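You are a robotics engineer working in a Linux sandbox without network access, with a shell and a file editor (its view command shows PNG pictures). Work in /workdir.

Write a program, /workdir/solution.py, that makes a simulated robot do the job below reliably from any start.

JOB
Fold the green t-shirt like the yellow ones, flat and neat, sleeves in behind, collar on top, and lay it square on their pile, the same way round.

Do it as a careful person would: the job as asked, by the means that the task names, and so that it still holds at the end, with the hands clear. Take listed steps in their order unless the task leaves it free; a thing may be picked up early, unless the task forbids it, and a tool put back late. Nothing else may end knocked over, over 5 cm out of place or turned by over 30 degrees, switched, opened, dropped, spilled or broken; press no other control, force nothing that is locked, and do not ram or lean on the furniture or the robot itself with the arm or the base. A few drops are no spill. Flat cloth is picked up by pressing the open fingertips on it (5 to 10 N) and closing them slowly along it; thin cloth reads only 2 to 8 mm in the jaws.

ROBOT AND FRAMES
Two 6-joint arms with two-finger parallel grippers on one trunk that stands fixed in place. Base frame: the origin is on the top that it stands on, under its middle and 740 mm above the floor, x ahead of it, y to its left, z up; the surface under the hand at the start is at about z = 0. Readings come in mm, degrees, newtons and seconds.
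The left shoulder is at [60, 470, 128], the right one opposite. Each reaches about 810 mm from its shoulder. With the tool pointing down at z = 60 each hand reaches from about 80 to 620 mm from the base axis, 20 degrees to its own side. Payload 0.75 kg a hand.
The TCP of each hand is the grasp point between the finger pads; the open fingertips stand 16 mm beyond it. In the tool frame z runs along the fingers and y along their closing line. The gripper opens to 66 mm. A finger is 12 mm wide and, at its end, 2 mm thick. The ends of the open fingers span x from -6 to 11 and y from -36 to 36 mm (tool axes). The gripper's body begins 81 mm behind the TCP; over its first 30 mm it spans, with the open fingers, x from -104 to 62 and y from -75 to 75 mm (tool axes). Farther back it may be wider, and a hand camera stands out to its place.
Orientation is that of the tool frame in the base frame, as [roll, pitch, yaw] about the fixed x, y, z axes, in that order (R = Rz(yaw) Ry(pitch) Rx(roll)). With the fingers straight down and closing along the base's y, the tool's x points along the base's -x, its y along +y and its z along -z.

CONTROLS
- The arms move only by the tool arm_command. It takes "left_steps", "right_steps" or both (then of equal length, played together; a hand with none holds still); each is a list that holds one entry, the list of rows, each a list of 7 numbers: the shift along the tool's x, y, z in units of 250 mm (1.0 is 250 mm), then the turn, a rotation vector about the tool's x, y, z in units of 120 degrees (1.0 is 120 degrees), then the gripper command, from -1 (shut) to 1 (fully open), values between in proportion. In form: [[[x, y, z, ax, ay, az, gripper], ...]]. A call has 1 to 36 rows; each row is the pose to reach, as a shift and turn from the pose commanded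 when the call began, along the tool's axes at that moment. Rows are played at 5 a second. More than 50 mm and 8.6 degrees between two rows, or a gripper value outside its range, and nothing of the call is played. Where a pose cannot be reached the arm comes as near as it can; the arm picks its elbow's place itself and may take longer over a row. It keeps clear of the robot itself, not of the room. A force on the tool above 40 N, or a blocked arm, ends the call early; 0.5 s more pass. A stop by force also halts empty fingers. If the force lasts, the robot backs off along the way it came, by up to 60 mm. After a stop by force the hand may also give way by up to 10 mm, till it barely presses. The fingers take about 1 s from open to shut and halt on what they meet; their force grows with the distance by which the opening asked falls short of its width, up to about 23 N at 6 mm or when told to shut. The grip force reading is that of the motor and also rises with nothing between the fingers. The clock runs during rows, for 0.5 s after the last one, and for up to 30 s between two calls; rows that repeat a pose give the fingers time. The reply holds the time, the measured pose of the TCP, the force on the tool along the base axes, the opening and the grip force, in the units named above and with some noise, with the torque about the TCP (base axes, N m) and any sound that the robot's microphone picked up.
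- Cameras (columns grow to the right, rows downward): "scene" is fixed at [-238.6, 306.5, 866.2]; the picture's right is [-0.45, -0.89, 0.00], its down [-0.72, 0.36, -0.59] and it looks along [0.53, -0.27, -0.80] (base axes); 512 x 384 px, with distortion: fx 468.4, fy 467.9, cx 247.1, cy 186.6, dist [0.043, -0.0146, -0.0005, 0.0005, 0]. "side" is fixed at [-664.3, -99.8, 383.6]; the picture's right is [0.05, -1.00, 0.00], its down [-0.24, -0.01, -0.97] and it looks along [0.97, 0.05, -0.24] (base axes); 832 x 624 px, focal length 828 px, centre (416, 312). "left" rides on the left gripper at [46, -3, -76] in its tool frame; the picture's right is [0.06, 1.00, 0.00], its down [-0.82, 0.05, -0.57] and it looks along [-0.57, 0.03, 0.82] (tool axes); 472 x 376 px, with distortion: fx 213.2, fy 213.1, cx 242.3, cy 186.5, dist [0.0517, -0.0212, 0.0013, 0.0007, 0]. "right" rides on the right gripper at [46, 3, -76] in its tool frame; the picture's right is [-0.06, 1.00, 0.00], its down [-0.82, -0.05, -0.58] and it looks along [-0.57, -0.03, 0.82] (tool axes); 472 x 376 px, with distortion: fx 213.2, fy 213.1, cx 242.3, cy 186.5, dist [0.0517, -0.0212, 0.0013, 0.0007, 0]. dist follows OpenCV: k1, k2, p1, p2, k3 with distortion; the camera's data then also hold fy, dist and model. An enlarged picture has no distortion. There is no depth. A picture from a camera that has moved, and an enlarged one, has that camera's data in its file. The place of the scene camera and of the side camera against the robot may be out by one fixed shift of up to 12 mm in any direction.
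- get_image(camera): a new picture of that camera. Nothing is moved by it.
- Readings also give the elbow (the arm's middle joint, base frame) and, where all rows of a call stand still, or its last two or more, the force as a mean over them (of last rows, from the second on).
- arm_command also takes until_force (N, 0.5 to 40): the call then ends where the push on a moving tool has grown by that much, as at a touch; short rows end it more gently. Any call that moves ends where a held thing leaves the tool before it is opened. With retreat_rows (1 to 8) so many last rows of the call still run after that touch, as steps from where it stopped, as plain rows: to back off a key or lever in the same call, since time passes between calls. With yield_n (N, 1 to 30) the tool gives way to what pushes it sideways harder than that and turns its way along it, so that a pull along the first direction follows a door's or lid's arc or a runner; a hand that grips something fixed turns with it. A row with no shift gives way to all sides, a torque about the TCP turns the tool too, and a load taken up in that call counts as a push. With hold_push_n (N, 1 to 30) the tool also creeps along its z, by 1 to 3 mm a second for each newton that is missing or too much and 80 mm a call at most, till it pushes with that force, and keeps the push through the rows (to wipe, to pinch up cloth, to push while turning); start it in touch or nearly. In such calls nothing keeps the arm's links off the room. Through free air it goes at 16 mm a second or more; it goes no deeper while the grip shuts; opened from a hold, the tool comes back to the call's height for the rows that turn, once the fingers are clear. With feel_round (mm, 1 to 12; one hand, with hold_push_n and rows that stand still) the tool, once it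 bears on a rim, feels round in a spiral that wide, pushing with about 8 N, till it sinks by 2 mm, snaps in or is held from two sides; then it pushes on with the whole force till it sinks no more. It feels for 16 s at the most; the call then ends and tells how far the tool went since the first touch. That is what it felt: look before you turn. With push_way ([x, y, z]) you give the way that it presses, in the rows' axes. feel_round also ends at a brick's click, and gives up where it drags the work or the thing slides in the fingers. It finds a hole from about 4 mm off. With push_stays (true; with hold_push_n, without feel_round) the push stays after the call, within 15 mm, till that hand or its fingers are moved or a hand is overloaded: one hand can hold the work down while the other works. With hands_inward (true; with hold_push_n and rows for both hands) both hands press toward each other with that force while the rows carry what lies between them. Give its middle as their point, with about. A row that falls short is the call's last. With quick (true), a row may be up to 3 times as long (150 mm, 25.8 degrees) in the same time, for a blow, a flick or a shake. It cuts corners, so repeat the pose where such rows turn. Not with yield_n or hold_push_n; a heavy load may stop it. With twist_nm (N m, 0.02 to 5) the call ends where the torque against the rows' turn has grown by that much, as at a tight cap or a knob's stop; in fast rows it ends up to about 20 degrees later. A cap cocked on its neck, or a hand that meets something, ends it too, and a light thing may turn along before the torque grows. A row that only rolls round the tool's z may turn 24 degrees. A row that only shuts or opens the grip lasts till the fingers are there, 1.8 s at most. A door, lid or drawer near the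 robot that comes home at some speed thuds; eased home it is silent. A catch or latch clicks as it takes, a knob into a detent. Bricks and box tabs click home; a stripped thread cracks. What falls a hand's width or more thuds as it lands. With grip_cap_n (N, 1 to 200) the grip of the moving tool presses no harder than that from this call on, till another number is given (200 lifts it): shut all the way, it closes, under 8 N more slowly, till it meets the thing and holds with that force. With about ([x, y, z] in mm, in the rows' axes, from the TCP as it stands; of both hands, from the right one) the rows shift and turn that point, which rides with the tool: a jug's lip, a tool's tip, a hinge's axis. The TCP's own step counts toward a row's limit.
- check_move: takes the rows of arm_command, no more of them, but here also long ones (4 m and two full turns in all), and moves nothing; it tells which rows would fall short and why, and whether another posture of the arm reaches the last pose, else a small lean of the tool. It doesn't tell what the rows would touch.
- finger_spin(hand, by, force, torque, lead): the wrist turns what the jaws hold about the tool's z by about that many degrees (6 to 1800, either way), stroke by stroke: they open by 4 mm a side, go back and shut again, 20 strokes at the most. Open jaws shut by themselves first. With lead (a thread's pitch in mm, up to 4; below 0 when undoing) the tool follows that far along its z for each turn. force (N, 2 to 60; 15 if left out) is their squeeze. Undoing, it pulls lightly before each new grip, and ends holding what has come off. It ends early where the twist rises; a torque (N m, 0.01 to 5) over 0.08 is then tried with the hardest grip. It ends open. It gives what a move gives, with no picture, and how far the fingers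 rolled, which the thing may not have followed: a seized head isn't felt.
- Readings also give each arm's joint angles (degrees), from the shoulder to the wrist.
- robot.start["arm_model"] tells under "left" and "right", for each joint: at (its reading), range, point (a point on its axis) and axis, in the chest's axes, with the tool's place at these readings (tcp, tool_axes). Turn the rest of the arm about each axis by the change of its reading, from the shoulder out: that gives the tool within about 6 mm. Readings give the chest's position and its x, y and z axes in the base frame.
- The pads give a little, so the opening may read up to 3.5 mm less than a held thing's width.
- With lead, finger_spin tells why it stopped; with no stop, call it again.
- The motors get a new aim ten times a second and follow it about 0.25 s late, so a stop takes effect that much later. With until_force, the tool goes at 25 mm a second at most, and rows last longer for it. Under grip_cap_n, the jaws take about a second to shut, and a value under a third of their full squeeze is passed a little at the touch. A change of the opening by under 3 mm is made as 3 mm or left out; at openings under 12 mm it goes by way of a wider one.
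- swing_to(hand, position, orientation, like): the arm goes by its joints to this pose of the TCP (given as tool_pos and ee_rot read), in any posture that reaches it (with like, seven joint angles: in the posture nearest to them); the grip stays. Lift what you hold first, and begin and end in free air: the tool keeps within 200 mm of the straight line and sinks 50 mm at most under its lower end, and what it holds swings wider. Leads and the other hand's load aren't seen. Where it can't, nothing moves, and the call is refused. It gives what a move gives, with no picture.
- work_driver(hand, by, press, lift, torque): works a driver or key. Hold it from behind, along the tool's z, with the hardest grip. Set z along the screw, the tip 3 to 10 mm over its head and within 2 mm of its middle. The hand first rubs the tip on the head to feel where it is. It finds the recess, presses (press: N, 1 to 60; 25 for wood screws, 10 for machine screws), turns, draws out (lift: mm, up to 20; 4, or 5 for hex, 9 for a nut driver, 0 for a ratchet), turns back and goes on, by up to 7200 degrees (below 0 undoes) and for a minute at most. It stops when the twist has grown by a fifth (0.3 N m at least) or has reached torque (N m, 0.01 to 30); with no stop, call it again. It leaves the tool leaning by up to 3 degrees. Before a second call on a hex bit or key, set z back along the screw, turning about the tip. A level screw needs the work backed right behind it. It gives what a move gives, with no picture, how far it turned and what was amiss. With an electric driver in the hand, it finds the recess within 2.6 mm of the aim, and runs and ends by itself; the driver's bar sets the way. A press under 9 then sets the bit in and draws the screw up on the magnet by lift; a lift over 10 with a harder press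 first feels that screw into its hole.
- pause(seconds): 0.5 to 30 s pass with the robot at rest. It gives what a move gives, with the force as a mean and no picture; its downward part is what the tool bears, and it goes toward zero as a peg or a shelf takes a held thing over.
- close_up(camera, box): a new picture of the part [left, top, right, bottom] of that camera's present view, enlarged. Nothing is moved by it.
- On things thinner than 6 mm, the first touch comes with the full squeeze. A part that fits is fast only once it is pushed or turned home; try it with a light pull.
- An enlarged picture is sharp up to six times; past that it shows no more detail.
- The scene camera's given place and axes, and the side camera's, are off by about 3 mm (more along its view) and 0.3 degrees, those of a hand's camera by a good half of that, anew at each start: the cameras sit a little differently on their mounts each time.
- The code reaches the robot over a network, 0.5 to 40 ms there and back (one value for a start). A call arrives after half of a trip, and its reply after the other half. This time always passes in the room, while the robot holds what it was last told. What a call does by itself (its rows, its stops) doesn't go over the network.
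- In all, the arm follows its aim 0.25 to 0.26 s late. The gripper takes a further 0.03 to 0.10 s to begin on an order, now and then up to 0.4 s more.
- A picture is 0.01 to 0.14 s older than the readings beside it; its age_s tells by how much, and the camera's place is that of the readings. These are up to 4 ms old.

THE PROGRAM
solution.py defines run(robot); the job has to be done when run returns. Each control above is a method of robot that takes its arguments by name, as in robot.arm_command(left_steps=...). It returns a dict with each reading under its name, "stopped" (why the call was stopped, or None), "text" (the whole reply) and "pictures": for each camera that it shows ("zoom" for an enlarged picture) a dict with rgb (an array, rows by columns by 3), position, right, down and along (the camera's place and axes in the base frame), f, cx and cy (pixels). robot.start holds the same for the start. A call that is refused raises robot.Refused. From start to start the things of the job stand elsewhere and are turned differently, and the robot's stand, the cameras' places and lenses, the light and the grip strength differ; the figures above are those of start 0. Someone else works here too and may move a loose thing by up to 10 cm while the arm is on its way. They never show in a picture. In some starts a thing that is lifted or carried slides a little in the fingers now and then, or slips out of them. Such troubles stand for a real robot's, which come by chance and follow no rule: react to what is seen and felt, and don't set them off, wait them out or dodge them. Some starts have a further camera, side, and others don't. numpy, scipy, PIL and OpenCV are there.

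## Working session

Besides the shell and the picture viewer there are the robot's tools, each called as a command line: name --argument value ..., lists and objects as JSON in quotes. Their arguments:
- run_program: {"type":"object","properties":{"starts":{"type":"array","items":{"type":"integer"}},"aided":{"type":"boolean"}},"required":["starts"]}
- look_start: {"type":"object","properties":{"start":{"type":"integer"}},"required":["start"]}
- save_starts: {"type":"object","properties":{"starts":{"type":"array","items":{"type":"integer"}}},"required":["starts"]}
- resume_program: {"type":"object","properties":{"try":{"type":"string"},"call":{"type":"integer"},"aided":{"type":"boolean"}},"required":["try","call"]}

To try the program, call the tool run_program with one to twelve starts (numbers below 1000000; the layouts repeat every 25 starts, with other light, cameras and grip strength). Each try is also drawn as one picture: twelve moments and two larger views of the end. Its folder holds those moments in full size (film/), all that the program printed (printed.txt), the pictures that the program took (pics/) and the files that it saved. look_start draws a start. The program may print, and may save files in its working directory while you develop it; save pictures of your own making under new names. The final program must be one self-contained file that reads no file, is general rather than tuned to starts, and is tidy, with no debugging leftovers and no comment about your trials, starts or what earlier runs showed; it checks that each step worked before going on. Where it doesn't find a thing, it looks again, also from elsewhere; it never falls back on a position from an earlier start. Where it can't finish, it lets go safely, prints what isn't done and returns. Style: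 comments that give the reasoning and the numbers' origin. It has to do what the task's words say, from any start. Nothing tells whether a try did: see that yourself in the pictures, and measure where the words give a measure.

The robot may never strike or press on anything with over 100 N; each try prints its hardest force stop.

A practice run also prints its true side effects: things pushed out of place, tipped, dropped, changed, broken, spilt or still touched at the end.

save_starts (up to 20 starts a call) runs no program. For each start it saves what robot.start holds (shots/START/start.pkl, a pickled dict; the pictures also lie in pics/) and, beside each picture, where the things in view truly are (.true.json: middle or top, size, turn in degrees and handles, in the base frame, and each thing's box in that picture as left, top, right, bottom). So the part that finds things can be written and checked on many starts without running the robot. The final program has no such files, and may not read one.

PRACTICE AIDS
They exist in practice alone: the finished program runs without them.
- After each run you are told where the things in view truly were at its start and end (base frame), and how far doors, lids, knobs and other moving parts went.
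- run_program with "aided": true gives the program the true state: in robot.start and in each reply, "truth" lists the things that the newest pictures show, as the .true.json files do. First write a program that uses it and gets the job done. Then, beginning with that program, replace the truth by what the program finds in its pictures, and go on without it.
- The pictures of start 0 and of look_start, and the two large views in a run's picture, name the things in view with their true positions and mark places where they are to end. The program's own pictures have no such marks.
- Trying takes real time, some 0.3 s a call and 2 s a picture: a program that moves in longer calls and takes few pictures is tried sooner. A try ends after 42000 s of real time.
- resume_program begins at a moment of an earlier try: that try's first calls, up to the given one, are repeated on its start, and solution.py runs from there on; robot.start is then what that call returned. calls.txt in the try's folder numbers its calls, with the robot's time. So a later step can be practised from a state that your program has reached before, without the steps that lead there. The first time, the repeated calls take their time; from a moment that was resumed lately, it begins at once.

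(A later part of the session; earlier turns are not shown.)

```bash
cd /workdir; cat src/i_job.py; cat dev/hooks.py dev/var3.py
```

```text
# ------------------------------------------------------------------- the job
# This cloth is limp: whatever lies outside the line between the two hands flops over. So each hold
# lays open what the next one needs: one corner, two far corners, the shoulders, the line of a fold.
HIGH = 545.        # the shirt hangs free from any of its points
STRETCH = 12.      # friction keeps two hands about this much closer than they are told to be
DIAGONAL = norm(SLEEVE - HEM * MIRROR) - 2 * INSET + STRETCH
TAPER = 5.         # the folded strip is this much narrower a side at the hem, which is to be hidden
LOOP = 8.          # cloth that each half of a fold's round takes up
WAD = 10.          # cloth between the fingertips and the crest of the fold that they hold
STRIP = 10.        # height of the strip's edges
TURNING = 150.
LEAD = 82.
CLOSING = 90.
PEEL = 0.
EDGE_IN = 17.
GRIP_B = 130.


class Folder(Skills):
    """The steps of the job. Each ends in a state that it has checked, or raises Setback."""

    def take_corner(self):
        """Pinch the corner that sticks out farthest; gives the hand that has it."""
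        # Seen from aside, a bulge of a heap seems to stick out beyond it: look from above.
        middle = spots(largest(green_mask(self.views))).mean(0)
        self.views += self.look_at(L if middle[1] > 0 else R, middle)
        mask = largest(green_mask(self.views))
        outline, middle = outline_of(mask), spots(mask).mean(0)
        within = {h: self.room.access(h, outline) > -10 for h in HANDS}
        out = norm(outline - middle) * (within[L] | within[R])
        if not out.any():
            raise Setback('the shirt is out of reach')
        hand, corner = L if within[L][out.argmax()] else R, outline[out.argmax()]
        self.rest(OTHER[hand])
        self.pinch({hand: corner_toward(heading(corner - middle), corner, 35)})
        return hand

    def trail(self, hand):
        """Let the shirt hang from one hand, then draw its lowest end out on the table."""
        lie = self.room.place(np.array([(-40, -70), (220, -70), (220, 70), (-40, 70)]),
                              [(hand, (0, 0), 590), (OTHER[hand], (0, 0), REACH), (hand, (330, 0), REACH)],
                              SIDE[hand] * np.arange(90, 151, 15))
        tip = self.arms.pose[hand].tip
        self.guide({hand: at(tip, 130)}, {hand: np.maximum(tip, (170, -np.inf, 330))},
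                   {hand: at(lie.world((-20, 0)), HIGH)}, step=48)
        self.guide({hand: at(lie.world((330, 0)), 260)}, step=35)
        return lie

    def take_far_corners(self, hand):
        """From a hold with one hand to two far-apart corners in both.

        Wherever a shirt is held, a corner hangs lowest; from a corner, it is an opposite one.
        """
        for _ in range(3):
            lie = self.trail(hand)
            self.survey()
            # To the scene camera, the part that still hangs would seem to lie beyond the lowest end.
            self.views = [view for view in self.views if view.camera in HANDS]
            self.pinch({OTHER[hand]: corner_toward(lie.turn + 180, lie.origin, 260)})
            # A dragged cloth that rises to a hand is longer than its span by 0.7 of that rise.
            held = self.arms.pose[hand].tip
            if norm((held - self.arms.pose[OTHER[hand]].tip)[:2]) + .7 * held[2] > DIAGONAL - 60:
                return
            self.guide({hand: at(held, 60)})
            self.release(hand)
            self.rest(hand)
            hand = OTHER[hand]
        raise Setback('no two corners of the shirt were found')

    def lay(self, span, depth, outline, visits, headings):
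        """Let the shirt hang that deep between the hands, and lay it down moving away from the robot.

        The hands go 65 mm farther than it is deep, so it is dragged smooth. Outline and visits (see
        Room.place) count from the middle between the hands where they end, x being their way.
        """
        ends = {h: np.array([0, SIDE[h] * span / 2]) for h in HANDS}
        starts = {h: ends[h] - (depth + 65, 0) for h in HANDS}
        visits = visits + [(h, ends[h], LONG_REACH) for h in HANDS]
        lie = self.room.place(np.vstack([outline, other_side(np.array(outline))]), visits, headings,
                              list(starts.values()))
        self.carry({h: at(lie.world(starts[h]), depth + 45) for h in HANDS})
        self.guide({h: at(lie.world(ends[h]), 15) for h in HANDS}, step=35)
        self.release(*HANDS)

    def lay_diagonal(self):
        """Laid down by two far corners, the shirt lies doubled with its shoulders or its hem open."""
        self.lay(DIAGONAL, 340, [(10, 250), (-230, 170), (-330, 130)],
                 [(h, (-250, -15 * SIDE[h]), REACH) for h in HANDS], range(-30, 31, 5))

    def lay_by(self, end, point, yaw):
        """Take an end of the shirt by a point and its mirror image, and lay the shirt down whole."""
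        left = 1 if unit(end.turn)[0] > 0 else -1    # the side of the shirt that lies to the robot's left
        sides = {h: SIDE[h] * left for h in HANDS}
        self.pinch({h: end.finder(point * (1, sides[h]), yaw * sides[h]) for h in HANDS})
        # The pinches have gathered cloth from between the hands, so it needs no more stretching.
        span = np.clip(norm(self.arms.pose[L].tip - self.arms.pose[R].tip), 2 * point[1] - 10, 2 * point[1] + 10)
        depth = max(point[0], COLLAR_TIP[0] - point[0]) + 7
        # The free part of the table runs aslant, from beside the post to beyond the pile.
        self.lay(span, depth, [(40, 60), (0, 165), (-120, 185), (-depth - 25, 160)],
                 [(R, (5, -100), REACH), (L, (15 - depth, -95), REACH)], range(-50, -9, 5))

    def find_ends(self):
        """The matches of the hem and of the shoulders where they lie open, and whether the shirt is flat."""
        self.survey()
        mask = green_mask(self.views)
        hem = recognise(mask, HEM_RIM)
        if hem:
            neck = Match(mask, NECK_RIM, hem)
            if neck.miss < FITS and norm(neck.world(NAPE) - hem.world(NAPE)) < 40:
                return hem, neck, True
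        return hem, recognise(mask, SLEEVE_RIM, other_side(SLEEVE_RIM)), False

    def front_up(self, neck, height=CLOTH):
        """Whether the neckline shows, seen from close by."""
        spot = neck.world((COLLAR_TIP[0] - 40, 0))
        hand = max(HANDS, key=lambda h: self.room.access(h, spot[None])[0])
        self.views += self.look_at(hand, spot, 230)
        self.rest(hand)
        steps = [neckline(view, neck, height) for view in self.views]
        return max([step for step in steps if step is not None], default=0) > .09

    def spread(self):
        """Lay the shirt down by one end after the other, till it lies flat on its back.

        Each lay puts the held end away from the robot and leaves the other one open near it.
        """
        last = None
        for _ in range(6):
            hem, neck, flat = self.find_ends()
            if flat and self.front_up(neck):
                return hem, neck
            if neck and last != 'shoulders':
                self.lay_by(neck, below_shoulder(GRIP_B), 0)
                last = 'shoulders'
            elif hem and last != 'hem':
                self.lay_by(hem, HEM + (INSET, -INSET), -45)
                last = 'hem'
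            else:
                self.take_far_corners(self.take_corner())
                self.lay_diagonal()
                last = None
        raise Setback('the shirt would not lie flat on its back')

    def fold_sides(self, hem, neck):
        """Fold both sides in behind, in one move.

        Lifted by the line of its near fold, the shirt hangs with that side behind it. The other side
        is laid down first, moving away; then the hands turn back and lay the middle on top of it.
        """
        upper = L if neck.turn > 0 else R    # the hand that takes the shoulder
        lower, near = OTHER[upper], np.array([1, SIDE[upper]])
        edge = {upper: self.room.pile.width / 2, lower: self.room.pile.width / 2 - TAPER}
        held = {upper: below_shoulder(edge[upper] + LOOP), lower: np.array([INSET, edge[lower] + LOOP])}
        self.pinch({upper: neck.finder(held[upper] * near), lower: hem.finder(held[lower] * near)})
        ends = {upper: held[upper][0] + STRETCH / 2, lower: held[lower][0] - STRETCH / 2}
        # Where the fingertips would end if they went on to lay the shirt down whole.
        whole = {h: WAD - 3 * edge[h] - 2 * LOOP for h in HANDS}
        path = [({h: whole[h] + 420 for h in HANDS}, 375), ({h: whole[h] + LEAD for h in HANDS}, TURNING),
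                ({h: -.75 * edge[h] for h in HANDS}, 145), ({h: .15 * edge[h] for h in HANDS}, 50),
                ({h: edge[h] - WAD for h in HANDS}, 14)]
        path = [({h: near * (ends[h], b[h]) for h in HANDS}, z) for b, z in path]
        outline = near * [(-10, -130), (-10, 100), (200, 100), (SLEEVE[0], 150), (430, 100), (430, -130)]
        visits = [(h, path[n][0][h], LONG_REACH + 30) for h in HANDS for n in (1, -1)]
        visits += [(h, (200, SIDE[h] * 80), REACH) for h in HANDS]
        lie = self.room.place(outline, visits, SIDE[upper] * np.arange(25, 81, 5), list(path[0][0].values()))
        stations = [{h: at(lie.world(points[h]), z) for h in HANDS} for points, z in path]
        self.carry(stations[0])
        self.guide(stations[1], step=32)
        self.guide(*stations[2:], step=28)
        self.release(*HANDS)
        return lie

    def find_strip(self, lie):
        """The folded strip's lie, by its edges and the tips of its collar."""
        self.survey()
        mask = green_mask(self.views, STRIP)
        stations = np.arange(30., 380, 10)
        low, high = edges(mask, lie, stations)
        slope, offset = np.polyfit(stations, (low + high) / 2, 1)
        lie = Lie(lie.world((0, offset)), lie.turn + np.degrees(np.arctan(slope)))
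        cloth = lie.own(spots(mask))
        collar = cloth[abs(cloth[:, 1]) < 70, 0].max()
        if np.percentile(high - low, 80) > self.room.pile.width + 45:
            raise Setback('the sides did not fold in')
        return Lie(lie.world((collar - COLLAR_TIP[0], 0)), lie.turn)

    def look_at_pile(self):
        """Views of the pile from above, and from the scene camera."""
        pile = self.room.pile
        views = [view for end in (-1, 1)
                 for view in self.look_at(R, pile.middle + end * 50 * unit(azimuth(R, pile.middle)), 400)]
        self.rest(R)
        return views + self.pictures('scene')

    def stack(self, lie):
        """Lift the strip by the line of its last fold, and lay both halves on the pile, collar on top."""
        pile = self.room.pile = Pile(self.look_at_pile(), self.room.pile)    # it may have been moved
        self.room.update([])
        length = pile.length + 6
        fold = COLLAR_TIP[0] - length - LOOP

        def by_edge(hand):
            def find(mask):
                edge = np.median(edges(mask, lie, fold + np.arange(-30, 31, 10))[hand == L])
                return lie.world((fold, edge - SIDE[hand] * EDGE_IN)), lie.turn + CLOSING
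            return find

        self.pinch({h: by_edge(h) for h in HANDS}, 40, STRIP)
        taken = {h: self.arms.pose[h].tip for h in HANDS}
        on_pile, apart = Lie(pile.middle, pile.heading), norm(taken[L] - taken[R]) + STRETCH / 2 * (CLOSING > 0)

        def over(ahead, height):
            return {h: at(on_pile.world((ahead, SIDE[h] * apart / 2)), pile.top + height) for h in HANDS}

        self.guide({h: at(taken[h][:2] + PEEL * unit(lie.turn), length + 25) for h in HANDS}, step=30)
        self.carry(over(length / 2 + 55, length + 25))
        # The mast can keep the left arm from the pile's near end; the right hand then does the rest.
        for short in range(0, 100, 15):
            with contextlib.suppress(Blocked):
                end = 15 + short - length / 2
                self.guide(over(end + 30, 32), over(end, 24), step=26)
                return self.release(*HANDS)
        raise Blocked('the pile is out of reach')

    def inspect(self):
        self.survey()
        self.views += self.look_at_pile()

    def let_go(self):
        """Put whatever is held down on the free table, and take the hands away."""
        arms = self.arms
        shut = [h for h in HANDS if arms.pose[h].opening == 0]
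        lifted = [h for h in shut if arms.holds(h) and arms.pose[h].tip[2] > 110]
        with contextlib.suppress(Setback):
            if len(lifted) == 2:
                self.guide({h: at(arms.pose[h].tip, 80) for h in HANDS})
                lifted = []
        with contextlib.suppress(Setback):
            self.release(*(h for h in shut if h not in lifted[:1]))
        with contextlib.suppress(Setback):
            self.rest(*self.free_hands())
        for hand in lifted[:1]:
            with contextlib.suppress(Setback):
                spot = self.room.place(np.array([(-150, -150), (150, -150), (150, 150), (-150, 150)]),
                                       [(h, (0, 0), 580) for h in HANDS], [0]).origin
                self.guide({hand: at(spot, 400)}, {hand: at(spot, 70)})
            with contextlib.suppress(Setback):
                self.release(hand)
                self.rest(hand)


def run(robot):
    folder = Folder(robot)
    folder.get_bearings()
    for attempt in range(ATTEMPTS):
        try:
            folder.stack(folder.find_strip(folder.fold_sides(*folder.spread())))
            folder.inspect()
            return
        except Setback as setback:
            print(f'Setback: {setback}')
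            folder.let_go()


ATTEMPTS = 3
# ---- development hooks
import pickle, time, os, re, functools
np.set_printoptions(precision=0, suppress=True, linewidth=250)
LOG = open('log.txt', 'w'); T0 = time.time(); DEV = {'robot': None, 'n': 0, 'truth': None, 'depth': 0, 'folder': None}
_m = re.search(r'start(\d+)', os.getcwd()); START = int(_m.group(1)) if _m else 0
def log(*a): print(*a, file=LOG, flush=True)
def now(): return DEV['folder'].arms.reading['time'] if DEV['folder'] else 0
def note_truth(r):
    for t in r.get('truth') or []:
        if 'green' in t['name']: DEV['truth'] = t
        elif 'yellow' in t['name'] and t['centre'][2] > 25: DEV['pile'] = t
def tstr():
    t = DEV['truth']
    return '' if not t else f"corners {np.round(t['own_corners']).astype(int).tolist()} neck {np.round(t['neck']).astype(int).tolist()} open {t.get('lies_open')} top {t.get('top_z')}"
class Spy:
    def __init__(s, robot): s.r = robot; s.start = robot.start; s.Refused = robot.Refused; s.calls = 0
    def arm_command(s, **k):
        if time.time() - T0 > CAP: raise TimeUp
        k.update(EXTRA); t = time.time(); r = s.r.arm_command(**k); s.calls += 1
        n = len(next(v for q, v in k.items() if q.endswith('steps'))[0])
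        log('  ' * DEV['depth'] + f"#{s.calls} t={r['time']:.1f} rows {n} real {time.time() - t:.0f}", *(f"{h[0]} {np.round(r[h + '_tool_pos'])} w {r[h + '_gripper_width']} g {r[h + '_grip_force']} Fz {r[h + '_ft_force'][2]:.0f}" for h in HANDS if h + '_steps' in k), r['stopped'] or '')
        s.last = k; return r
    def get_image(s, camera):
        r = s.r.get_image(camera=camera); s.calls += 1; note_truth(r); return r
EXTRA = {}; CAP = 8000
class TimeUp(Exception): pass
def dump(tag, **k):
    f = DEV['folder']; DEV['n'] += 1
    pickle.dump(dict(tag=tag, t=now(), truth=DEV['truth'], pile=DEV.get('pile'), views=[dict(vars(v)) for v in f.views], **k), open(f"d{DEV['n']:03d}_{tag}.pkl", 'wb'))
def snap(tag):
    f = DEV['folder']; DEV['n'] += 1
    ims = [f.robot.get_image(camera=c)['pictures'][c]['rgb'] for c in ('scene', 'side') if c in f.robot.start['pictures']]
    ims = [cv2.resize(i, (i.shape[1] * 624 // i.shape[0], 624)) for i in ims]
    cv2.imwrite(f"s{DEV['n']:03d}_{tag}.jpg", np.hstack(ims)[..., ::-1]); log('  ' * DEV['depth'] + f"SNAP {DEV['n']} {tag}", tstr())
STACK = []
def plain(v):
    if isinstance(v, Lie): return ('lie', v.origin, v.turn, getattr(v, 'rim', None))
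    if isinstance(v, (tuple, list)): return [plain(x) for x in v]
    if isinstance(v, np.ndarray) and v.size > 12: return v
    return v
def brief(v):
    if isinstance(v, Lie): return f'Lie({np.round(v.origin)},{v.turn:.1f},m{getattr(v, "miss", 0):.1f})'
    if isinstance(v, Pose): return f'P({np.round(v.tip)},y{v.yaw:.0f},l{np.round(v.lean)})'
    if isinstance(v, dict): return '{' + ','.join(f'{k}:{brief(x)}' for k, x in v.items()) + '}'
    if isinstance(v, (tuple, list)): return '(' + ','.join(brief(x) for x in v) + ')'
    if isinstance(v, np.ndarray): return str(np.round(v)) if v.size <= 12 else f'area {v.sum() * CELL ** 2:.0f}' if v.dtype == bool else f'abs50/90/max {np.percentile(abs(v), (50, 90, 100))}'
    if isinstance(v, (float, np.floating)): return f'{v:.1f}'
    return 'fn' if callable(v) else type(v).__name__ if isinstance(v, View) else str(v)
STAGES = {'take_far_corners', 'lay_diagonal', 'lay_by', 'fold_sides', 'stack', 'inspect'}
def save_state(name, args):
    f = DEV['folder']; A = f.arms
    if not hasattr(f, 'robot'): return
    room = dict(vars(f.room)); room['pile'] = dict(vars(f.room.pile))
    pickle.dump(dict(stage=name, t=now(), args=plain(args), errors=f.errors, room=room, views=[dict(vars(v)) for v in f.views], commanded=A.commanded, offsets=A.offsets,
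                     pose={h: vars(p) for h, p in A.pose.items()}, reading={k: v for k, v in A.reading.items() if k != 'pictures'}), open(f'state{f.robot.calls:03d}_{name}.pkl', 'wb'))
def trace(cls, name, dumps=False):
    fn = getattr(cls, name)
    @functools.wraps(fn)
    def wrapped(self, *a, **k):
        if isinstance(self, Skills): DEV['folder'] = self
        if name in STAGES: save_state(name, a)
        log('  ' * DEV['depth'] + f'> {name}', brief(a), f't={now():.0f} real={time.time() - T0:.0f}'); DEV['depth'] += 1; STACK.append(name); out = None
        try:
            out = fn(self, *a, **k); return out
        except Setback as e:
            if not getattr(e, 'seen', 0): e.seen = 1; log('  ' * DEV['depth'] + 'SETBACK', e)
            raise
        finally:
            DEV['depth'] -= 1; STACK.pop()
            if out is not None: log('  ' * DEV['depth'] + f'< {name}', brief(out))
            if dumps: dump(name, out=plain(out), args=[plain(x) for x in a if isinstance(x, (Lie, np.ndarray))], poses={h: vars(p) for h, p in DEV['folder'].arms.pose.items()})
    setattr(cls, name, wrapped)
for _n, _f in list(vars(Folder).items()):
    if callable(_f): trace(Folder, _n, _n in ('find_ends', 'front_up', 'find_strip', 'inspect'))
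for _n in ('get_bearings', 'pinch', 'nip', 'release', 'guide', 'carry'): trace(Skills, _n, _n in ('get_bearings', 'pinch'))
_move = Arms.move
def _snapping_move(self, *legs, **k):
    try: return _move(self, *legs, **k)
    finally:
        if STACK and STACK[-1] in SNAP_IN or STACK and STACK[-1] == 'nip' and any(self.pose[h].opening == 0 and h in legs[-1] for h in HANDS) and 'step' in legs[-1]: snap([s for s in STACK if s not in ('guide', 'lay', 'pinch')][-1]); log('  ' * DEV['depth'] + 'POSES', brief(self.pose), 'TIPS', *(np.round(self.tip(h)) for h in HANDS))
Arms.move = _snapping_move
SNAP_IN = {'guide', 'release'}
_run = run
def run(robot):
    note_truth(robot.start); variant()
    try: _run(Spy(robot))
    except TimeUp: log('TIME UP')
    snap('end'); f = DEV['folder']; log('PILE', vars(f.room.pile), DEV.get('pile')); log('END', now(), time.time() - T0, DEV['truth'])
def variant(): pass
# ---- aided stand-ins and variants
_seen_front = Folder.front_up
def _front_up(self, neck):
    seen = _seen_front(self, neck); c = np.array(DEV['truth']['own_corners'])[:, :2]
    up = norm(c[0] - neck.world(HEM)) < norm(c[1] - neck.world(HEM)); log('FRONT UP', up, 'seen', seen, [v.camera[0] + f'{x:.2f}' for v in self.views for x in [neckline(v, neck, CLOTH)] if x is not None]); return up
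Folder.front_up = _front_up
CAP = 8200
STARTS = [300, 301, 302, 303, 304, 310, 313, 314, 317, 319, 322, 323]
def variant():
    global CLOSING, PEEL, EDGE_IN, GRIP_B
    k = STARTS.index(START) if START in STARTS else 0
    CLOSING = (90., 90., 0.)[k % 3]; PEEL = (0., 110.)[k % 2]; EDGE_IN = (17., 17., 30., 30.)[k % 4]; GRIP_B = (130., 115., 142.)[k // 4]
    log('VARIANT', CLOSING, PEEL, EDGE_IN, GRIP_B)
```

```bash
cd /workdir; cat tools/sim.py; cat tools/story.sh tools/kin_all.sh; cat tools/sheet.py tools/top.py tools/necks.py; ls runs; ls runs/013_start300 | head -80
```

```text
"""Cheap stand-in world (one-layer cloth, no self-contact, ideal arms) for logic tests: sim.py START [seed]"""
import sys, os, pickle, time, importlib.util, shutil, numpy as np, cv2
sys.path.insert(0,'/workdir/tools')
from truth import truth
from scipy.spatial import Delaunay
from scipy import sparse
from scipy.spatial.transform import Rotation as Rot
S=int(sys.argv[1]); SEED=int(sys.argv[2]) if len(sys.argv)>2 else 0
d=f'/tmp/sim/{SEED}_start{S}'; shutil.rmtree(d,ignore_errors=True); os.makedirs(d); os.chdir(d)
sp=importlib.util.spec_from_file_location('sol','/workdir/solution.py');M=importlib.util.module_from_spec(sp);sp.loader.exec_module(M)
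M.calibrate=lambda views,wall:({v.camera:np.zeros(12 if v.camera in M.HANDS else 6) for v in views},999)
rng=np.random.default_rng(SEED+S*100); T=truth(S); TP=T.get('pile') or dict(centre=[58,-198],yaw=-68)
PC,PH=np.array(TP['centre'][:2],float),TP['yaw']+90; BK=np.array(T['basket']['centre'][:2]); FARX=BK[0]+180; MU=float(os.environ.get('MU',.5))
class Cloth:
    def __init__(s):
        H=np.array([M.HEM,M.ARMPIT,M.CUFF,M.SLEEVE,M.SEAM,M.COLLAR_TIP,M.NAPE]); out=np.vstack([H,(H*[1,-1])[::-1]]); rim=M.along(np.vstack([out,out[:1]]),19); c=np.float32(out)
        g=np.array([(i*16.5,(j+.5*(i%2))*19) for i in range(32) for j in range(-16,17)]); g=g[[cv2.pointPolygonTest(c,tuple(map(float,p)),True)>9 for p in g]]
        P=s.P=np.vstack([rim,g]); t=Delaunay(P).simplices; ar=lambda t:((P[t[:,1]]-P[t[:,0]])*(P[t[:,2]]-P[t[:,0]])[:,::-1]*[1,-1]).sum(1)/2
        t=t[[cv2.pointPolygonTest(c,tuple(map(float,p)),True)>1 for p in P[t].mean(1)]]; s.tri=t; A=abs(ar(t)); n=len(P); E={}
        for k,(a,b,c_) in enumerate(t):
            for i,j,o in((a,b,c_),(b,c_,a),(c_,a,b)): E.setdefault((min(i,j),max(i,j)),[]).append((o,k))
        e=np.array(list(E)); s.D=sparse.csr_matrix((np.tile([1.,-1],len(e)),(np.repeat(np.arange(len(e)),2),e.ravel())),(len(e),n)); s.DT=s.D.T.tocsr(); s.L=np.linalg.norm(s.D@P,axis=1)
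        K=sparse.lil_matrix((n,n))
        for (i,j),os_ in E.items():
            if len(os_)==2:
                idx=[i,j,os_[0][0],os_[1][0]]; w=np.linalg.svd(np.c_[P[idx],np.ones(4)].T)[2][-1]; w=w/abs(w[2])*s.L[0]/(2*A[os_[0][1]]/np.linalg.norm(P[i]-P[j]))/s.L[0]
                K[np.ix_(idx,idx)]+=np.outer(w,w)*((P[i]-P[j])**2).sum()/(A[os_[0][1]]+A[os_[1][1]])*2
        s.K=K.tocsr()*9810*14**3*(A.sum()/n)**-1    # per unit node mass; bending length 20 mm
        s.k=2.2e6; s.x=np.c_[P,np.full(n,2.)]; s.v=0*s.x; s.pins={}; s.calm=0
        s.corner=[int(np.linalg.norm(P-p,axis=1).argmin()) for p in(M.HEM,M.HEM*[1,-1],M.SLEEVE*[1,-1],M.SLEEVE,M.NAPE)]
    def ground(s):
        q=M.placed(s.x[:,:2]-PC,0,-PH); inside=np.minimum(110-abs(q[:,0]),90-abs(q[:,1])); return 2+np.clip(inside*2+20,0,38)
    def run(s,T,a,b):
        if not s.pins and s.calm>2: return
        dt=4e-4; n=int(T/dt); x,v=s.x,s.v; x0=x.copy()
        P=[(i,a[h][0]+loc@a[h][1].T,b[h][0]+loc@b[h][1].T) for h,(i,loc) in s.pins.items()]
        for k in range(n):
            if k%10==0: g=s.ground()
            dd=s.D@x; l=np.sqrt(np.einsum('ij,ij->i',dd,dd))+1e-6; w=s.k*(s.L/l-1); w[w>0]*=.3
            f=s.DT@(dd*w[:,None]-(s.D@v)*100)-s.K@x; f[:,2]-=9810; v+=dt*f; v*=1-dt*3
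            push=np.clip((g-x[:,2])/dt,None,150)-v[:,2]; c=push>0
            if c.any():
                vt=v[c,:2]; sp=np.sqrt((vt*vt).sum(1))+1e-9; v[c,:2]=vt*np.maximum(1-MU*push[c]/sp,0)[:,None]; v[c,2]+=push[c]
            for i,p,q in P: v[i]=(p+(q-p)*(k+1)/n-x[i])/dt*.2
            x+=dt*v
        s.calm=s.calm+1 if abs(x-x0).max()<.5 and not s.pins else 0
class Refused(Exception): pass
class Robot:
    Refused=Refused
    def __init__(s):
        s.st=pickle.load(open(f'/workdir/shots/{S}/start.pkl','rb')); s.t=0; s.w={h:66. for h in M.HANDS}; s.c=c=Cloth(); s.frames=[]
        s.pose={h:(np.array(s.st[h+'_tool_pos']),Rot.from_euler('xyz',s.st[h+'_ee_rot'],degrees=True).as_matrix()) for h in M.HANDS}
        s.mount={h:(s.pose[h][1].T@(s.st['pictures'][h]['position']-s.pose[h][0]),s.pose[h][1].T@np.array([s.st['pictures'][h][k] for k in('right','down','along')]).T) for h in M.HANDS}
        if os.environ.get('KIN') or os.environ.get('FLAT'): c.x[:,:2]+=1000; s.start=s.reading(); s.start['pictures']={k:s.picture(k) for k in('scene','left','right')}; return
        c.x[:,:2]=M.placed((c.P-[220,0])*[1,rng.choice([-1,1])],[1000,1000],rng.uniform(0,360)); i=int(np.linalg.norm(c.P-[rng.uniform(150,260),rng.uniform(-70,70)],axis=1).argmin()); c.pins['x']=([i],np.zeros((1,3))); p=c.x[i].copy(); I=np.eye(3)
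        for dz,tt in((420,1.5),(0,1),(-380,1.5)): q=p+[0,0,dz]; c.run(tt,{'x':(p,I)},{'x':(q,I)}); p=q
        c.pins={}; c.x[:,:2]+=T['green']['centre'][:2]-c.x[:,:2].mean(0); c.run(.3,0,0)
        s.start=s.reading(); s.start['pictures']={k:s.picture(k) for k in('scene','left','right')}
    def reading(s):
        r=dict(time=s.t,stopped=None,text=''); x=s.c.x
        for h in M.HANDS:
            p,R=s.pose[h]; q=M.inverse(h,p,R); q[[0,3,5]]*=-M.SIDE[h]
            r.update({h+'_tool_pos':p.copy(),h+'_ee_rot':Rot.from_matrix(R).as_euler('xyz',degrees=True),h+'_gripper_width':3. if h in s.c.pins else round(s.w[h]),h+'_grip_force':0,h+'_ft_force':[0,0,0],h+'_joint angles':[q[0],q[1],0,*q[2:]]})
        r['truth']=[dict(name='green',centre=x.mean(0),own_corners=x[s.c.corner[:4]].copy(),neck=x[s.c.corner[4]].copy(),top_z=round(x[:,2].max()))]
        return r
    def arm_command(s,**k):
        hs=[h for h in M.HANDS if h+'_steps' in k]; n=len(k[hs[0]+'_steps'][0]); assert 1<=n<=36; p0=dict(s.pose); s.cmd=getattr(s,'cmd',dict(s.pose)); p0=dict(s.cmd)
        for i in range(n):
            a=dict(s.pose); T=.2
            for h in hs:
                r=np.array(k[h+'_steps'][0][i]); p=p0[h][0]+p0[h][1]@r[:3]*250; R=p0[h][1]@Rot.from_rotvec(r[3:6]*120,degrees=True).as_matrix()
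                assert np.linalg.norm(p-s.cmd[h][0])<=50 and np.degrees(Rot.from_matrix(R@s.cmd[h][1].T).magnitude())<=8.6 and abs(r[6])<=1
                s.cmd[h]=(p,R); tip=p+16*R[:,2]; s.pose[h]=(p+[0,0,max(0,3-tip[2])],R); w=(r[6]+1)*33
                if w!=s.w[h] and np.linalg.norm(p-a[h][0])<9: T=.6
                if w==0 and s.w[h]>0:
                    dist=np.linalg.norm((s.c.x-tip)*[1,1,.4],axis=1); idx=np.argsort(dist)[:4]; idx=idx[dist[idx]<15]
                    if len(idx): s.c.pins[h]=(idx,(s.c.x[idx]-s.pose[h][0])@R*[.7,.5,0]+[0,0,14])
                if w>0: s.c.pins.pop(h,None)
                s.w[h]=w
            s.c.run(T,a,s.pose); s.t+=T
        s.c.run(.5,s.pose,s.pose); s.t+=.5
        if s.c.calm<3: s.frames.append(s.top())
        return s.reading()
    def picture(s,cam):
        pic=dict(s.st['pictures'][cam])
        if cam in M.HANDS:
            p,R=s.pose[cam]; A=R@s.mount[cam][1]; pic.update(position=p+R@s.mount[cam][0],right=A[:,0],down=A[:,1],along=A[:,2])
        v=M.View(cam,pic,s.reading()); H,W=pic['rgb'].shape[:2]
        if not hasattr(s,'rays'): s.rays={}
        if cam not in s.rays: s.rays[cam]=v.rays(np.mgrid[:H,:W][::-1].reshape(2,-1).T)
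        ray=s.rays[cam]@v.axes.T; hit=lambda z:np.where(ray[:,2:]<-1e-3,v.pos[:2]+ray[:,:2]*((z-v.pos[2])/np.minimum(ray[:,2:],-1e-3)),9999)
        im=np.tile(np.uint8([140,80,60]),(H*W,1)); t=hit(0); im[(t[:,0]<FARX)&(t[:,0]>FARX-770)&(abs(t[:,1])<620)]=(215,160,90)
        for z in(20,45,70): im[(abs(hit(z)-BK)<[120,155]).all(1)]=(200,185,165)
        for z in(10,25,38): q=M.placed(hit(z)-PC,0,-PH); on=(abs(q)<[110,90]).all(1); im[on]=(215,182,80)
        im[on&(abs(np.hypot(q[:,0]-100,q[:,1])-52)<6)]=(180,143,60); im=im.reshape(H,W,3)
        uv=v.pixels(s.c.x)[s.c.tri]
        for tr in uv[(uv>-999).all((1,2))]: cv2.fillConvexPoly(im,np.int32(tr*16),(60,125,75),shift=4)
        im[cv2.erode(1-v.clear,np.ones((9,9),np.uint8))>0]=25; pic['rgb']=im; return pic
    def get_image(s,camera): r=s.reading(); r['pictures']={camera:s.picture(camera)}; return r
    def top(s):
        im=np.full((400,400,3),60,np.uint8); px=lambda p:np.int32((np.array([480,730])-np.asarray(p)[...,1::-1])/2.3)
        cv2.line(im,tuple(px([FARX,500])),tuple(px([FARX,-500])),(0,0,200)); cv2.circle(im,tuple(px([0,0])),20,(0,0,0),-1)
        cv2.fillPoly(im,[px(M.placed([[110,90],[-110,90],[-110,-90],[110,-90]],PC,PH))],(60,180,200)); cv2.rectangle(im,tuple(px(BK-[120,155])),tuple(px(BK+[120,155])),(200,200,200),-1)
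        X=s.c.x[s.c.tri]; nz=np.cross(X[:,1]-X[:,0],X[:,2]-X[:,0]); nz=nz[:,2]/(np.linalg.norm(nz,axis=1)+1e-9); cnt=np.zeros((400,400),np.uint8)
        for k in np.argsort(X[...,2].mean(1)): z=X[k,:,2].mean(); cv2.fillConvexPoly(im,px(X[k]),(int(60+z*.35),int(110+60*abs(nz[k])),20) if nz[k]>0 else (int(60+z*.35),int(110+60*abs(nz[k])),140))
        for i,k in enumerate(s.c.corner): cv2.putText(im,'HHSSn'[i],tuple(px(s.c.x[k])+[-4,4]),0,.4,(255,255,255))
        for h in M.HANDS:
            q=M.inverse(h,*s.pose[h])
            for c_,r in zip(*M.body(h,q)): cv2.circle(im,tuple(px(c_)),int(r/2.3),(0,0,0),1)
        cv2.putText(im,f'{s.t:.0f} '+'/'.join(getattr(M,'STACK',[])[-2:]),(3,392),0,.42,(255,255,255)); return im
r=Robot(); t=time.time(); M.LOOP=24
class Done(Exception): pass
def planned(f,fn):
    place=f.room.place; got=[]
    def spy(*a): got.append(place(*a)); raise Done
    M.save_state=lambda *a:0; f.room.place=spy
    try: fn()
    except Done: pass
    del f.room.place; return got[0]
def put(lie,P): r.c.x[:,:2]=lie.world(P); r.c.x[:,2]=2; r.c.v*=0; r.c.pins={}
if os.environ.get('KIN'):
    # kinematics only: the cloth jumps to the ideal state after each step
    r.c.run=lambda *a:0; M.ATTEMPTS=1
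    def reflect(P,a,b):
        n=M.unit(M.heading(b-a)+90); d=(P-a)@n; return P-2*np.minimum(d,0)[:,None]*n
    def after(name,fn):
        old=getattr(M.Folder,name)
        def new(f,*a): out=old(f,*a); pins=r.c.pins; fn(f,out); r.c.pins=pins; return out
        setattr(M.Folder,name,new)
    q=M.placed(r.c.P-M.SLEEVE,0,-M.heading(M.HEM*[1,-1]-M.SLEEVE)); c3=np.array(T['green']['own_corners'][3][:2]); cc=np.array(T['green']['centre'][:2])
    put(M.Lie(c3,M.heading(cc-c3)),np.c_[np.minimum(q[:,0],215-.25*abs(q[:,1])),q[:,1]*.3])
    after('trail',lambda f,lie:put(lie,np.c_[(510-q[:,0])*.4,q[:,1]*.2]))
    LAST={}; place=M.Room.place
    def spy(*a): LAST['lie']=place(*a); return LAST['lie']
    M.Room.place=spy
    def diag(f,_):
        P=reflect(r.c.P,M.SLEEVE*[1,-1],M.HEM); P=M.placed(P-M.HEM,0,90-M.heading(M.SLEEVE*[1,-1]-M.HEM))+(0,-255); put(LAST['lie'],P*[-1,1-2*(SEED%2)])
    after('lay_diagonal',diag)
    def whole(f,_):
        LAST['n']=LAST.get('n',0)+1
        put(LAST['lie'],r.c.P-(375,0) if LAST['n']==1 else (r.c.P-(14,0))*[-1,1])
    after('lay_by',whole)
    M.Folder.front_up=(lambda old:lambda f,*a:(old(f,*a),LAST['n']>(SEED>=2))[1])(M.Folder.front_up)
    after('fold_sides',lambda f,lie:put(lie,np.c_[r.c.P[:,0],np.where(abs(r.c.P[:,1])>94,np.sign(r.c.P[:,1])*(188-abs(r.c.P[:,1])),r.c.P[:,1])]))
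try: M.run(r)
finally:
    from montage import montage
    F=[f for i,f in enumerate(r.frames)]
    F=F or [r.top()]
    cv2.imwrite('film.png',montage(F,10,(200,200)) if len(F)>30 else montage(F,6,(330,330))); pickle.dump(F,open('frames.pkl','wb'))
    q=M.placed(r.c.x[:,:2]-PC,0,-PH); print(S,SEED,'robot s',round(r.t),'real',round(time.time()-t),'extent on pile',q.min(0).round(),q.max(0).round(),'neck',q[r.c.corner[4]].round(),'hems',q[r.c.corner[:2]].round().tolist())
#!/bin/bash
# story.sh RUN : stage lines of each start
for d in runs/$1_start*; do echo "== $d $(grep VARIANT $d/log.txt)"; grep -E '^ *(> (take_corner|trail|lay_diag|lay_by|fold_sides|stack|inspect|let_go)|< (find_ends)|SETBACK|FRONT|TIME|END)' $d/log.txt | sed -E 's/^ *//; s/Lie\(\[[^]]*\],([-0-9]+)\.[0-9],/(\1 /g; s/ \{.*//; s/> lay_by.*\[ *([0-9]+)\. .* t=/lay_by\1 t=/; s/> ([a-z_]*) \(.*\) t=/\1 t=/; s/ real=[0-9]*//; s/< find_ends/ends/; s/None/-/g; s/,False//' | cut -c1-60 | tr '\n' '|' ; echo; done
#!/bin/bash
# kin_all.sh SEED : 0 kind R, 1 kind L, 2 with a hem lay
seq 0 24 | xargs -P 2 -I{} sh -c "KIN=1 OMP_NUM_THREADS=1 python3 tools/sim.py {} $1 2>&1 | grep -v \"^{} $1 robot\" | tail -3 | sed \"s/^/{}: /\""
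"""sheet.py RUNDIR first last [cols]: the scene part of the snapshots, cropped and labelled."""
import sys,glob,cv2,numpy as np,os
sys.path.insert(0,'/workdir/tools')
from montage import montage
d=sys.argv[1]; a,b=int(sys.argv[2]),int(sys.argv[3]); cols=int(sys.argv[4]) if len(sys.argv)>4 else 4
ims=[]
for f in sorted(glob.glob(d+'/s0*.jpg')):
    n=int(os.path.basename(f)[1:4])
    if a<=n<=b:
        im=cv2.imread(f)[:,:832].copy(); cv2.putText(im,os.path.basename(f)[1:-4],(8,30),0,1,(255,255,255),2); ims.append(im)
w=1900//cols; cv2.imwrite('/workdir/view/sheet.jpg',montage(ims,cols,(w,w*3//4)))
"""top.py out cols files...: fused top views of dumps, with the true corners."""
import sys; sys.path.insert(0,'/workdir/tools')
from rec import *
import os
load_src(globals())
from montage import montage
def ortho(views,xs,ys,z=4,power=3):
    grid=plane(xs,ys,z); tot=0; W=1e-30
    for v in views:
        rgb,seen=v.sample(grid); b=rgb.max(-1); robot=(b<30)|((b<110)&(saturation(rgb)<.3))|(rgb[...,2]>rgb[...,1]); seen&=~(robot&(greenness(rgb)<.5))
        ray=grid-np.float32(v.pos); f2=(ray*ray).sum(-1); w=seen*np.float64(v.focal[0]**2*ray[...,2]**4/f2**3)**power; tot=tot+w[...,None]*rgb; W=W+w
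    return np.uint8(np.clip(tot/W[...,None]*1.25,0,255))
def draw(f,res=1.3,box=eval(os.environ.get("BOX","(20,700,-400,420)"))):
    d=pickle.load(open(f,'rb')); views=undump(View,d['views']); xs,ys=np.arange(box[1],box[0],-res),np.arange(box[3],box[2],-res)
    im=ortho(views,xs,ys)[...,::-1].copy(); px=lambda p:tuple(np.int32([(box[3]-p[1])/res,(box[1]-p[0])/res]).tolist())
    t=d['truth']
    if t:
        for i,c in enumerate(t['own_corners']+[t['neck']]): cv2.circle(im,px(c),3,(0,0,255),-1); cv2.putText(im,'0123n'[i],px(np.add(c[:2],(0,-6))),0,.6,(255,255,255),2)
    cv2.putText(im,f.split('start')[-1][:-4],(5,22),0,.7,(255,255,255),2); return im
if __name__=='__main__':
    ims=[draw(f) for f in sys.argv[3:]]; c=int(sys.argv[2]); w=min(1900//c,900); cv2.imwrite(sys.argv[1],montage(ims,c,(w,w*ims[0].shape[0]//ims[0].shape[1])))
"""necks.py out files...: the neck region in the shirt's frame, by the best views; F/B = true face."""
import sys; sys.path.insert(0,'/workdir/tools')
from rec import *
load_src(globals())
from montage import montage
RIM=np.array([(400,105),COLLAR_TIP,NAPE,NAPE*MIRROR,COLLAR_TIP*MIRROR,(400,-105)])
def neck_of(f):
    d=pickle.load(open(f,'rb')); views=undump(View,d['views']); t=d['truth']
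    if t['neck'][2]>25: return None
    mask=green_mask(views); n=np.array(t['neck'][:2]); best=None
    for turn in range(0,360,30):
        m=Match(mask,RIM,Lie(n-placed((411,0),0,turn),turn))
        if norm(m.world((411,0))-n)<25 and (best is None or m.miss<best.miss): best=m
    if best is None or best.miss>3.6: return None
    c=best.own(np.array(t['own_corners'])[:,:2]); return views,best,c[3,1]>c[2,1]
if __name__=='__main__':
  ims=[]
  for f in sys.argv[2:]:
    r=neck_of(f)
    if not r: continue
    views,lie,front=r; g=plane(np.arange(440,310,-.6),np.arange(95,-95,-.6),5); g[...,:2]=lie.world(g[...,:2]); c=at(lie.world((380,0)),0)
    def q(v):
        rgb,seen=v.sample(g); r=c-v.pos; return 1e-9+(seen&(greenness(rgb)>0))[60:170,60:-60].mean()**4*v.focal[0]*abs(r[2])/norm(r)**2
    for v in sorted(views,key=q)[::-1][:1]:
        rgb,seen=v.sample(g); m=np.median(rgb[80:,60:-60,1]); im=np.uint8(np.clip((rgb[...,1]/m-1)*300+128,0,255)); im=cv2.cvtColor(im,cv2.COLOR_GRAY2BGR)
        cv2.putText(im,'FB'[not front]+f.split('start')[-1][:8]+f' {v.camera[0]} {1/q(v):.1f} m{lie.miss:.1f}',(3,18),0,.65,(0,0,255),2); ims.append(im); print(f,front)
  cv2.imwrite(sys.argv[1],montage(ims,8,(237,162)))
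002_start1
004_start1
005_start0
005_start1
005_start19
005_start2
005_start5
005_start8
006_start12
006_start14
006_start15
006_start18
006_start19
006_start21
006_start22
006_start23
006_start25
006_start5
006_start8
006_start9
007_start0
008_start10
008_start11
008_start13
008_start16
008_start17
008_start20
008_start24
008_start27
008_start3
008_start4
008_start6
008_start7
009_start100
009_start101
009_start102
009_start103
009_start104
009_start105
009_start106
009_start107
009_start109
009_start115
009_start116
009_start121
010_start100
011_start101
012_start200
012_start201
012_start202
012_start203
012_start206
012_start207
012_start208
012_start209
012_start211
012_start212
012_start214
012_start218
013_start300
013_start301
013_start302
013_start303
013_start304
013_start310
013_start313
013_start314
013_start317
013_start319
013_start322
013_start323
calls.txt
d001_get_bearings.pkl
d002_find_ends.pkl
d004_pinch.pkl
d013_pinch.pkl
d017_find_ends.pkl
d022_pinch.pkl
d026_pinch.pkl
d032_pinch.pkl
d038_pinch.pkl
d042_find_ends.pkl
d048_pinch.pkl
film
film.png
log.txt
pics
printed.txt
s003_nip.jpg
s005_trail.jpg
s006_trail.jpg
s007_nip.jpg
s008_release.jpg
s009_nip.jpg
s010_release.jpg
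s011_nip.jpg
s012_release.jpg
s014_release.jpg
s015_let_go.jpg
s016_release.jpg
s018_nip.jpg
s019_nip.jpg
s020_release.jpg
s021_nip.jpg
s023_trail.jpg
s024_trail.jpg
s025_nip.jpg
s027_take_far_corners.jpg
s028_release.jpg
s029_trail.jpg
s030_trail.jpg
s031_nip.jpg
s033_take_far_corners.jpg
s034_release.jpg
s035_trail.jpg
s036_trail.jpg
s037_nip.jpg
s039_take_far_corners.jpg
s040_release.jpg
s041_release.jpg
s043_nip.jpg
s044_release.jpg
s045_nip.jpg
s046_release.jpg
s047_nip.jpg
s049_release.jpg
s050_end.jpg
solution.py
state042_take_far_corners.pkl
state143_take_far_corners.pkl
```

```bash
cd /workdir; sh tools/story.sh 013 2>&1 | cut -c1-260 | head -330
```

```text
== runs/013_start300 VARIANT 90.0 0.0 17.0 130.0
ends (-,-)|take_corner t=43|trail t=58|SETBACK the cloth could not be pinched|let_go t=120|ends (-,-)|take_corner t=132|trail t=163|trail t=190|trail t=214|SETBACK no two corners of the shirt were found|let_go t=240|ends (-,-)|take_corner t=247|SETBACK stopped
== runs/013_start301 VARIANT 90.0 110.0 17.0 130.0
ends (-,-)|take_corner t=44|trail t=60|lay_diagonal t=79|ends (-,(141 m2.1))|lay_by374 t=94|ends (-,(160 m4.8))|take_corner t=127|trail t=143|lay_diagonal t=163|ends ((6 m1.6),-)|lay_by14 t=178|ends ((136 m1.9),(137 m3.4))|lay_by374 t=208|ends (-,(111 m4.6))|t
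== runs/013_start302 VARIANT 0.0 0.0 30.0 130.0
ends (-,-)|take_corner t=43|trail t=60|lay_diagonal t=79|ends (-,(172 m2.2))|lay_by374 t=96|ends (-,(122 m4.0))|take_corner t=127|trail t=143|trail t=172|lay_diagonal t=191|ends (-,-)|take_corner t=208|trail t=223|lay_diagonal t=243|ends (-,(-111 m3.5))|lay_by
== runs/013_start303 VARIANT 90.0 110.0 30.0 130.0
ends (-,-)|take_corner t=43|trail t=62|trail t=91|lay_diagonal t=113|ends (-,(-150 m2.8))|lay_by374 t=128|ends (-,-)|take_corner t=163|trail t=178|lay_diagonal t=197|ends (-,-)|take_corner t=211|SETBACK the way of a hand is not free|let_go t=221|ends (-,-)|tak
== runs/013_start304 VARIANT 90.0 0.0 17.0 115.0
ends (-,-)|take_corner t=44|trail t=61|trail t=87|lay_diagonal t=105|ends (-,(135 m2.4))|lay_by381 t=120|ends (-,(100 m3.2))|take_corner t=148|trail t=163|lay_diagonal t=182|ends (-,-)|take_corner t=196|trail t=213|lay_diagonal t=235|ends (-,(-138 m2.2))|lay_b
== runs/013_start310 VARIANT 0.0 110.0 17.0 115.0
ends (-,-)|take_corner t=44|trail t=59|lay_diagonal t=79|ends (-,(174 m1.8))|lay_by381 t=94|SETBACK a hand fell short of its aim|let_go t=102|ends (-,(174 m1.7))|lay_by381 t=108|SETBACK a hand fell short of its aim|let_go t=115|ends (-,(174 m1.7))|lay_by381 t=
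== runs/013_start313 VARIANT 90.0 0.0 30.0 115.0
ends (-,-)|take_corner t=44|trail t=60|SETBACK the cloth could not be pinched|let_go t=121|ends (-,-)|take_corner t=135|trail t=149|trail t=175|lay_diagonal t=194|ends ((35 m1.3),-)|lay_by14 t=212|SETBACK the cloth could not be pinched|let_go t=264|ends ((33 m
== runs/013_start314 VARIANT 90.0 110.0 30.0 115.0
ends (-,-)|take_corner t=45|trail t=60|lay_diagonal t=80|ends (-,(173 m2.0))|lay_by381 t=96|ends (-,-)|take_corner t=127|trail t=142|lay_diagonal t=161|ends (-,-)|take_corner t=178|trail t=193|lay_diagonal t=214|ends ((-28 m3.4),-)|lay_by14 t=230|ends (-,(141 
== runs/013_start317 VARIANT 0.0 0.0 17.0 142.0
ends (-,-)|take_corner t=45|trail t=60|lay_diagonal t=80|ends ((11 m2.1),-)|lay_by14 t=95|ends ((128 m3.8),(128 m3.2))|lay_by369 t=126|ends ((-138 m3.5),-)|lay_by14 t=154|SETBACK the right hand cannot reach [532. 128.   0.]|let_go t=154|ends ((-138 m3.5),-)|la
== runs/013_start319 VARIANT 90.0 110.0 17.0 142.0
ends (-,-)|take_corner t=44|trail t=59|trail t=84|lay_diagonal t=103|ends (-,(-139 m1.8))|lay_by369 t=121|ends (-,(108 m4.3))|take_corner t=150|trail t=166|lay_diagonal t=184|ends (-,(145 m2.6))|lay_by369 t=198|ends (-,-)|take_corner t=224|trail t=239|trail t=
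== runs/013_start322 VARIANT 90.0 0.0 30.0 142.0
ends (-,-)|take_corner t=44|trail t=64|SETBACK the cloth could not be pinched|let_go t=131|ends (-,-)|take_corner t=145|trail t=159|SETBACK a corner of the shirt is not where it should be|let_go t=168|ends (-,-)|take_corner t=181|trail t=194|SETBACK the right 
== runs/013_start323 VARIANT 0.0 110.0 30.0 142.0
ends (-,-)|take_corner t=43|trail t=59|lay_diagonal t=77|ends (-,(136 m1.6))|lay_by369 t=93|ends (-,(113 m4.1))|take_corner t=121|trail t=136|lay_diagonal t=155|ends (-,(134 m2.3))|lay_by369 t=170|ends (-,(163 m4.4))|take_corner t=197|trail t=211|lay_diagonal 
```

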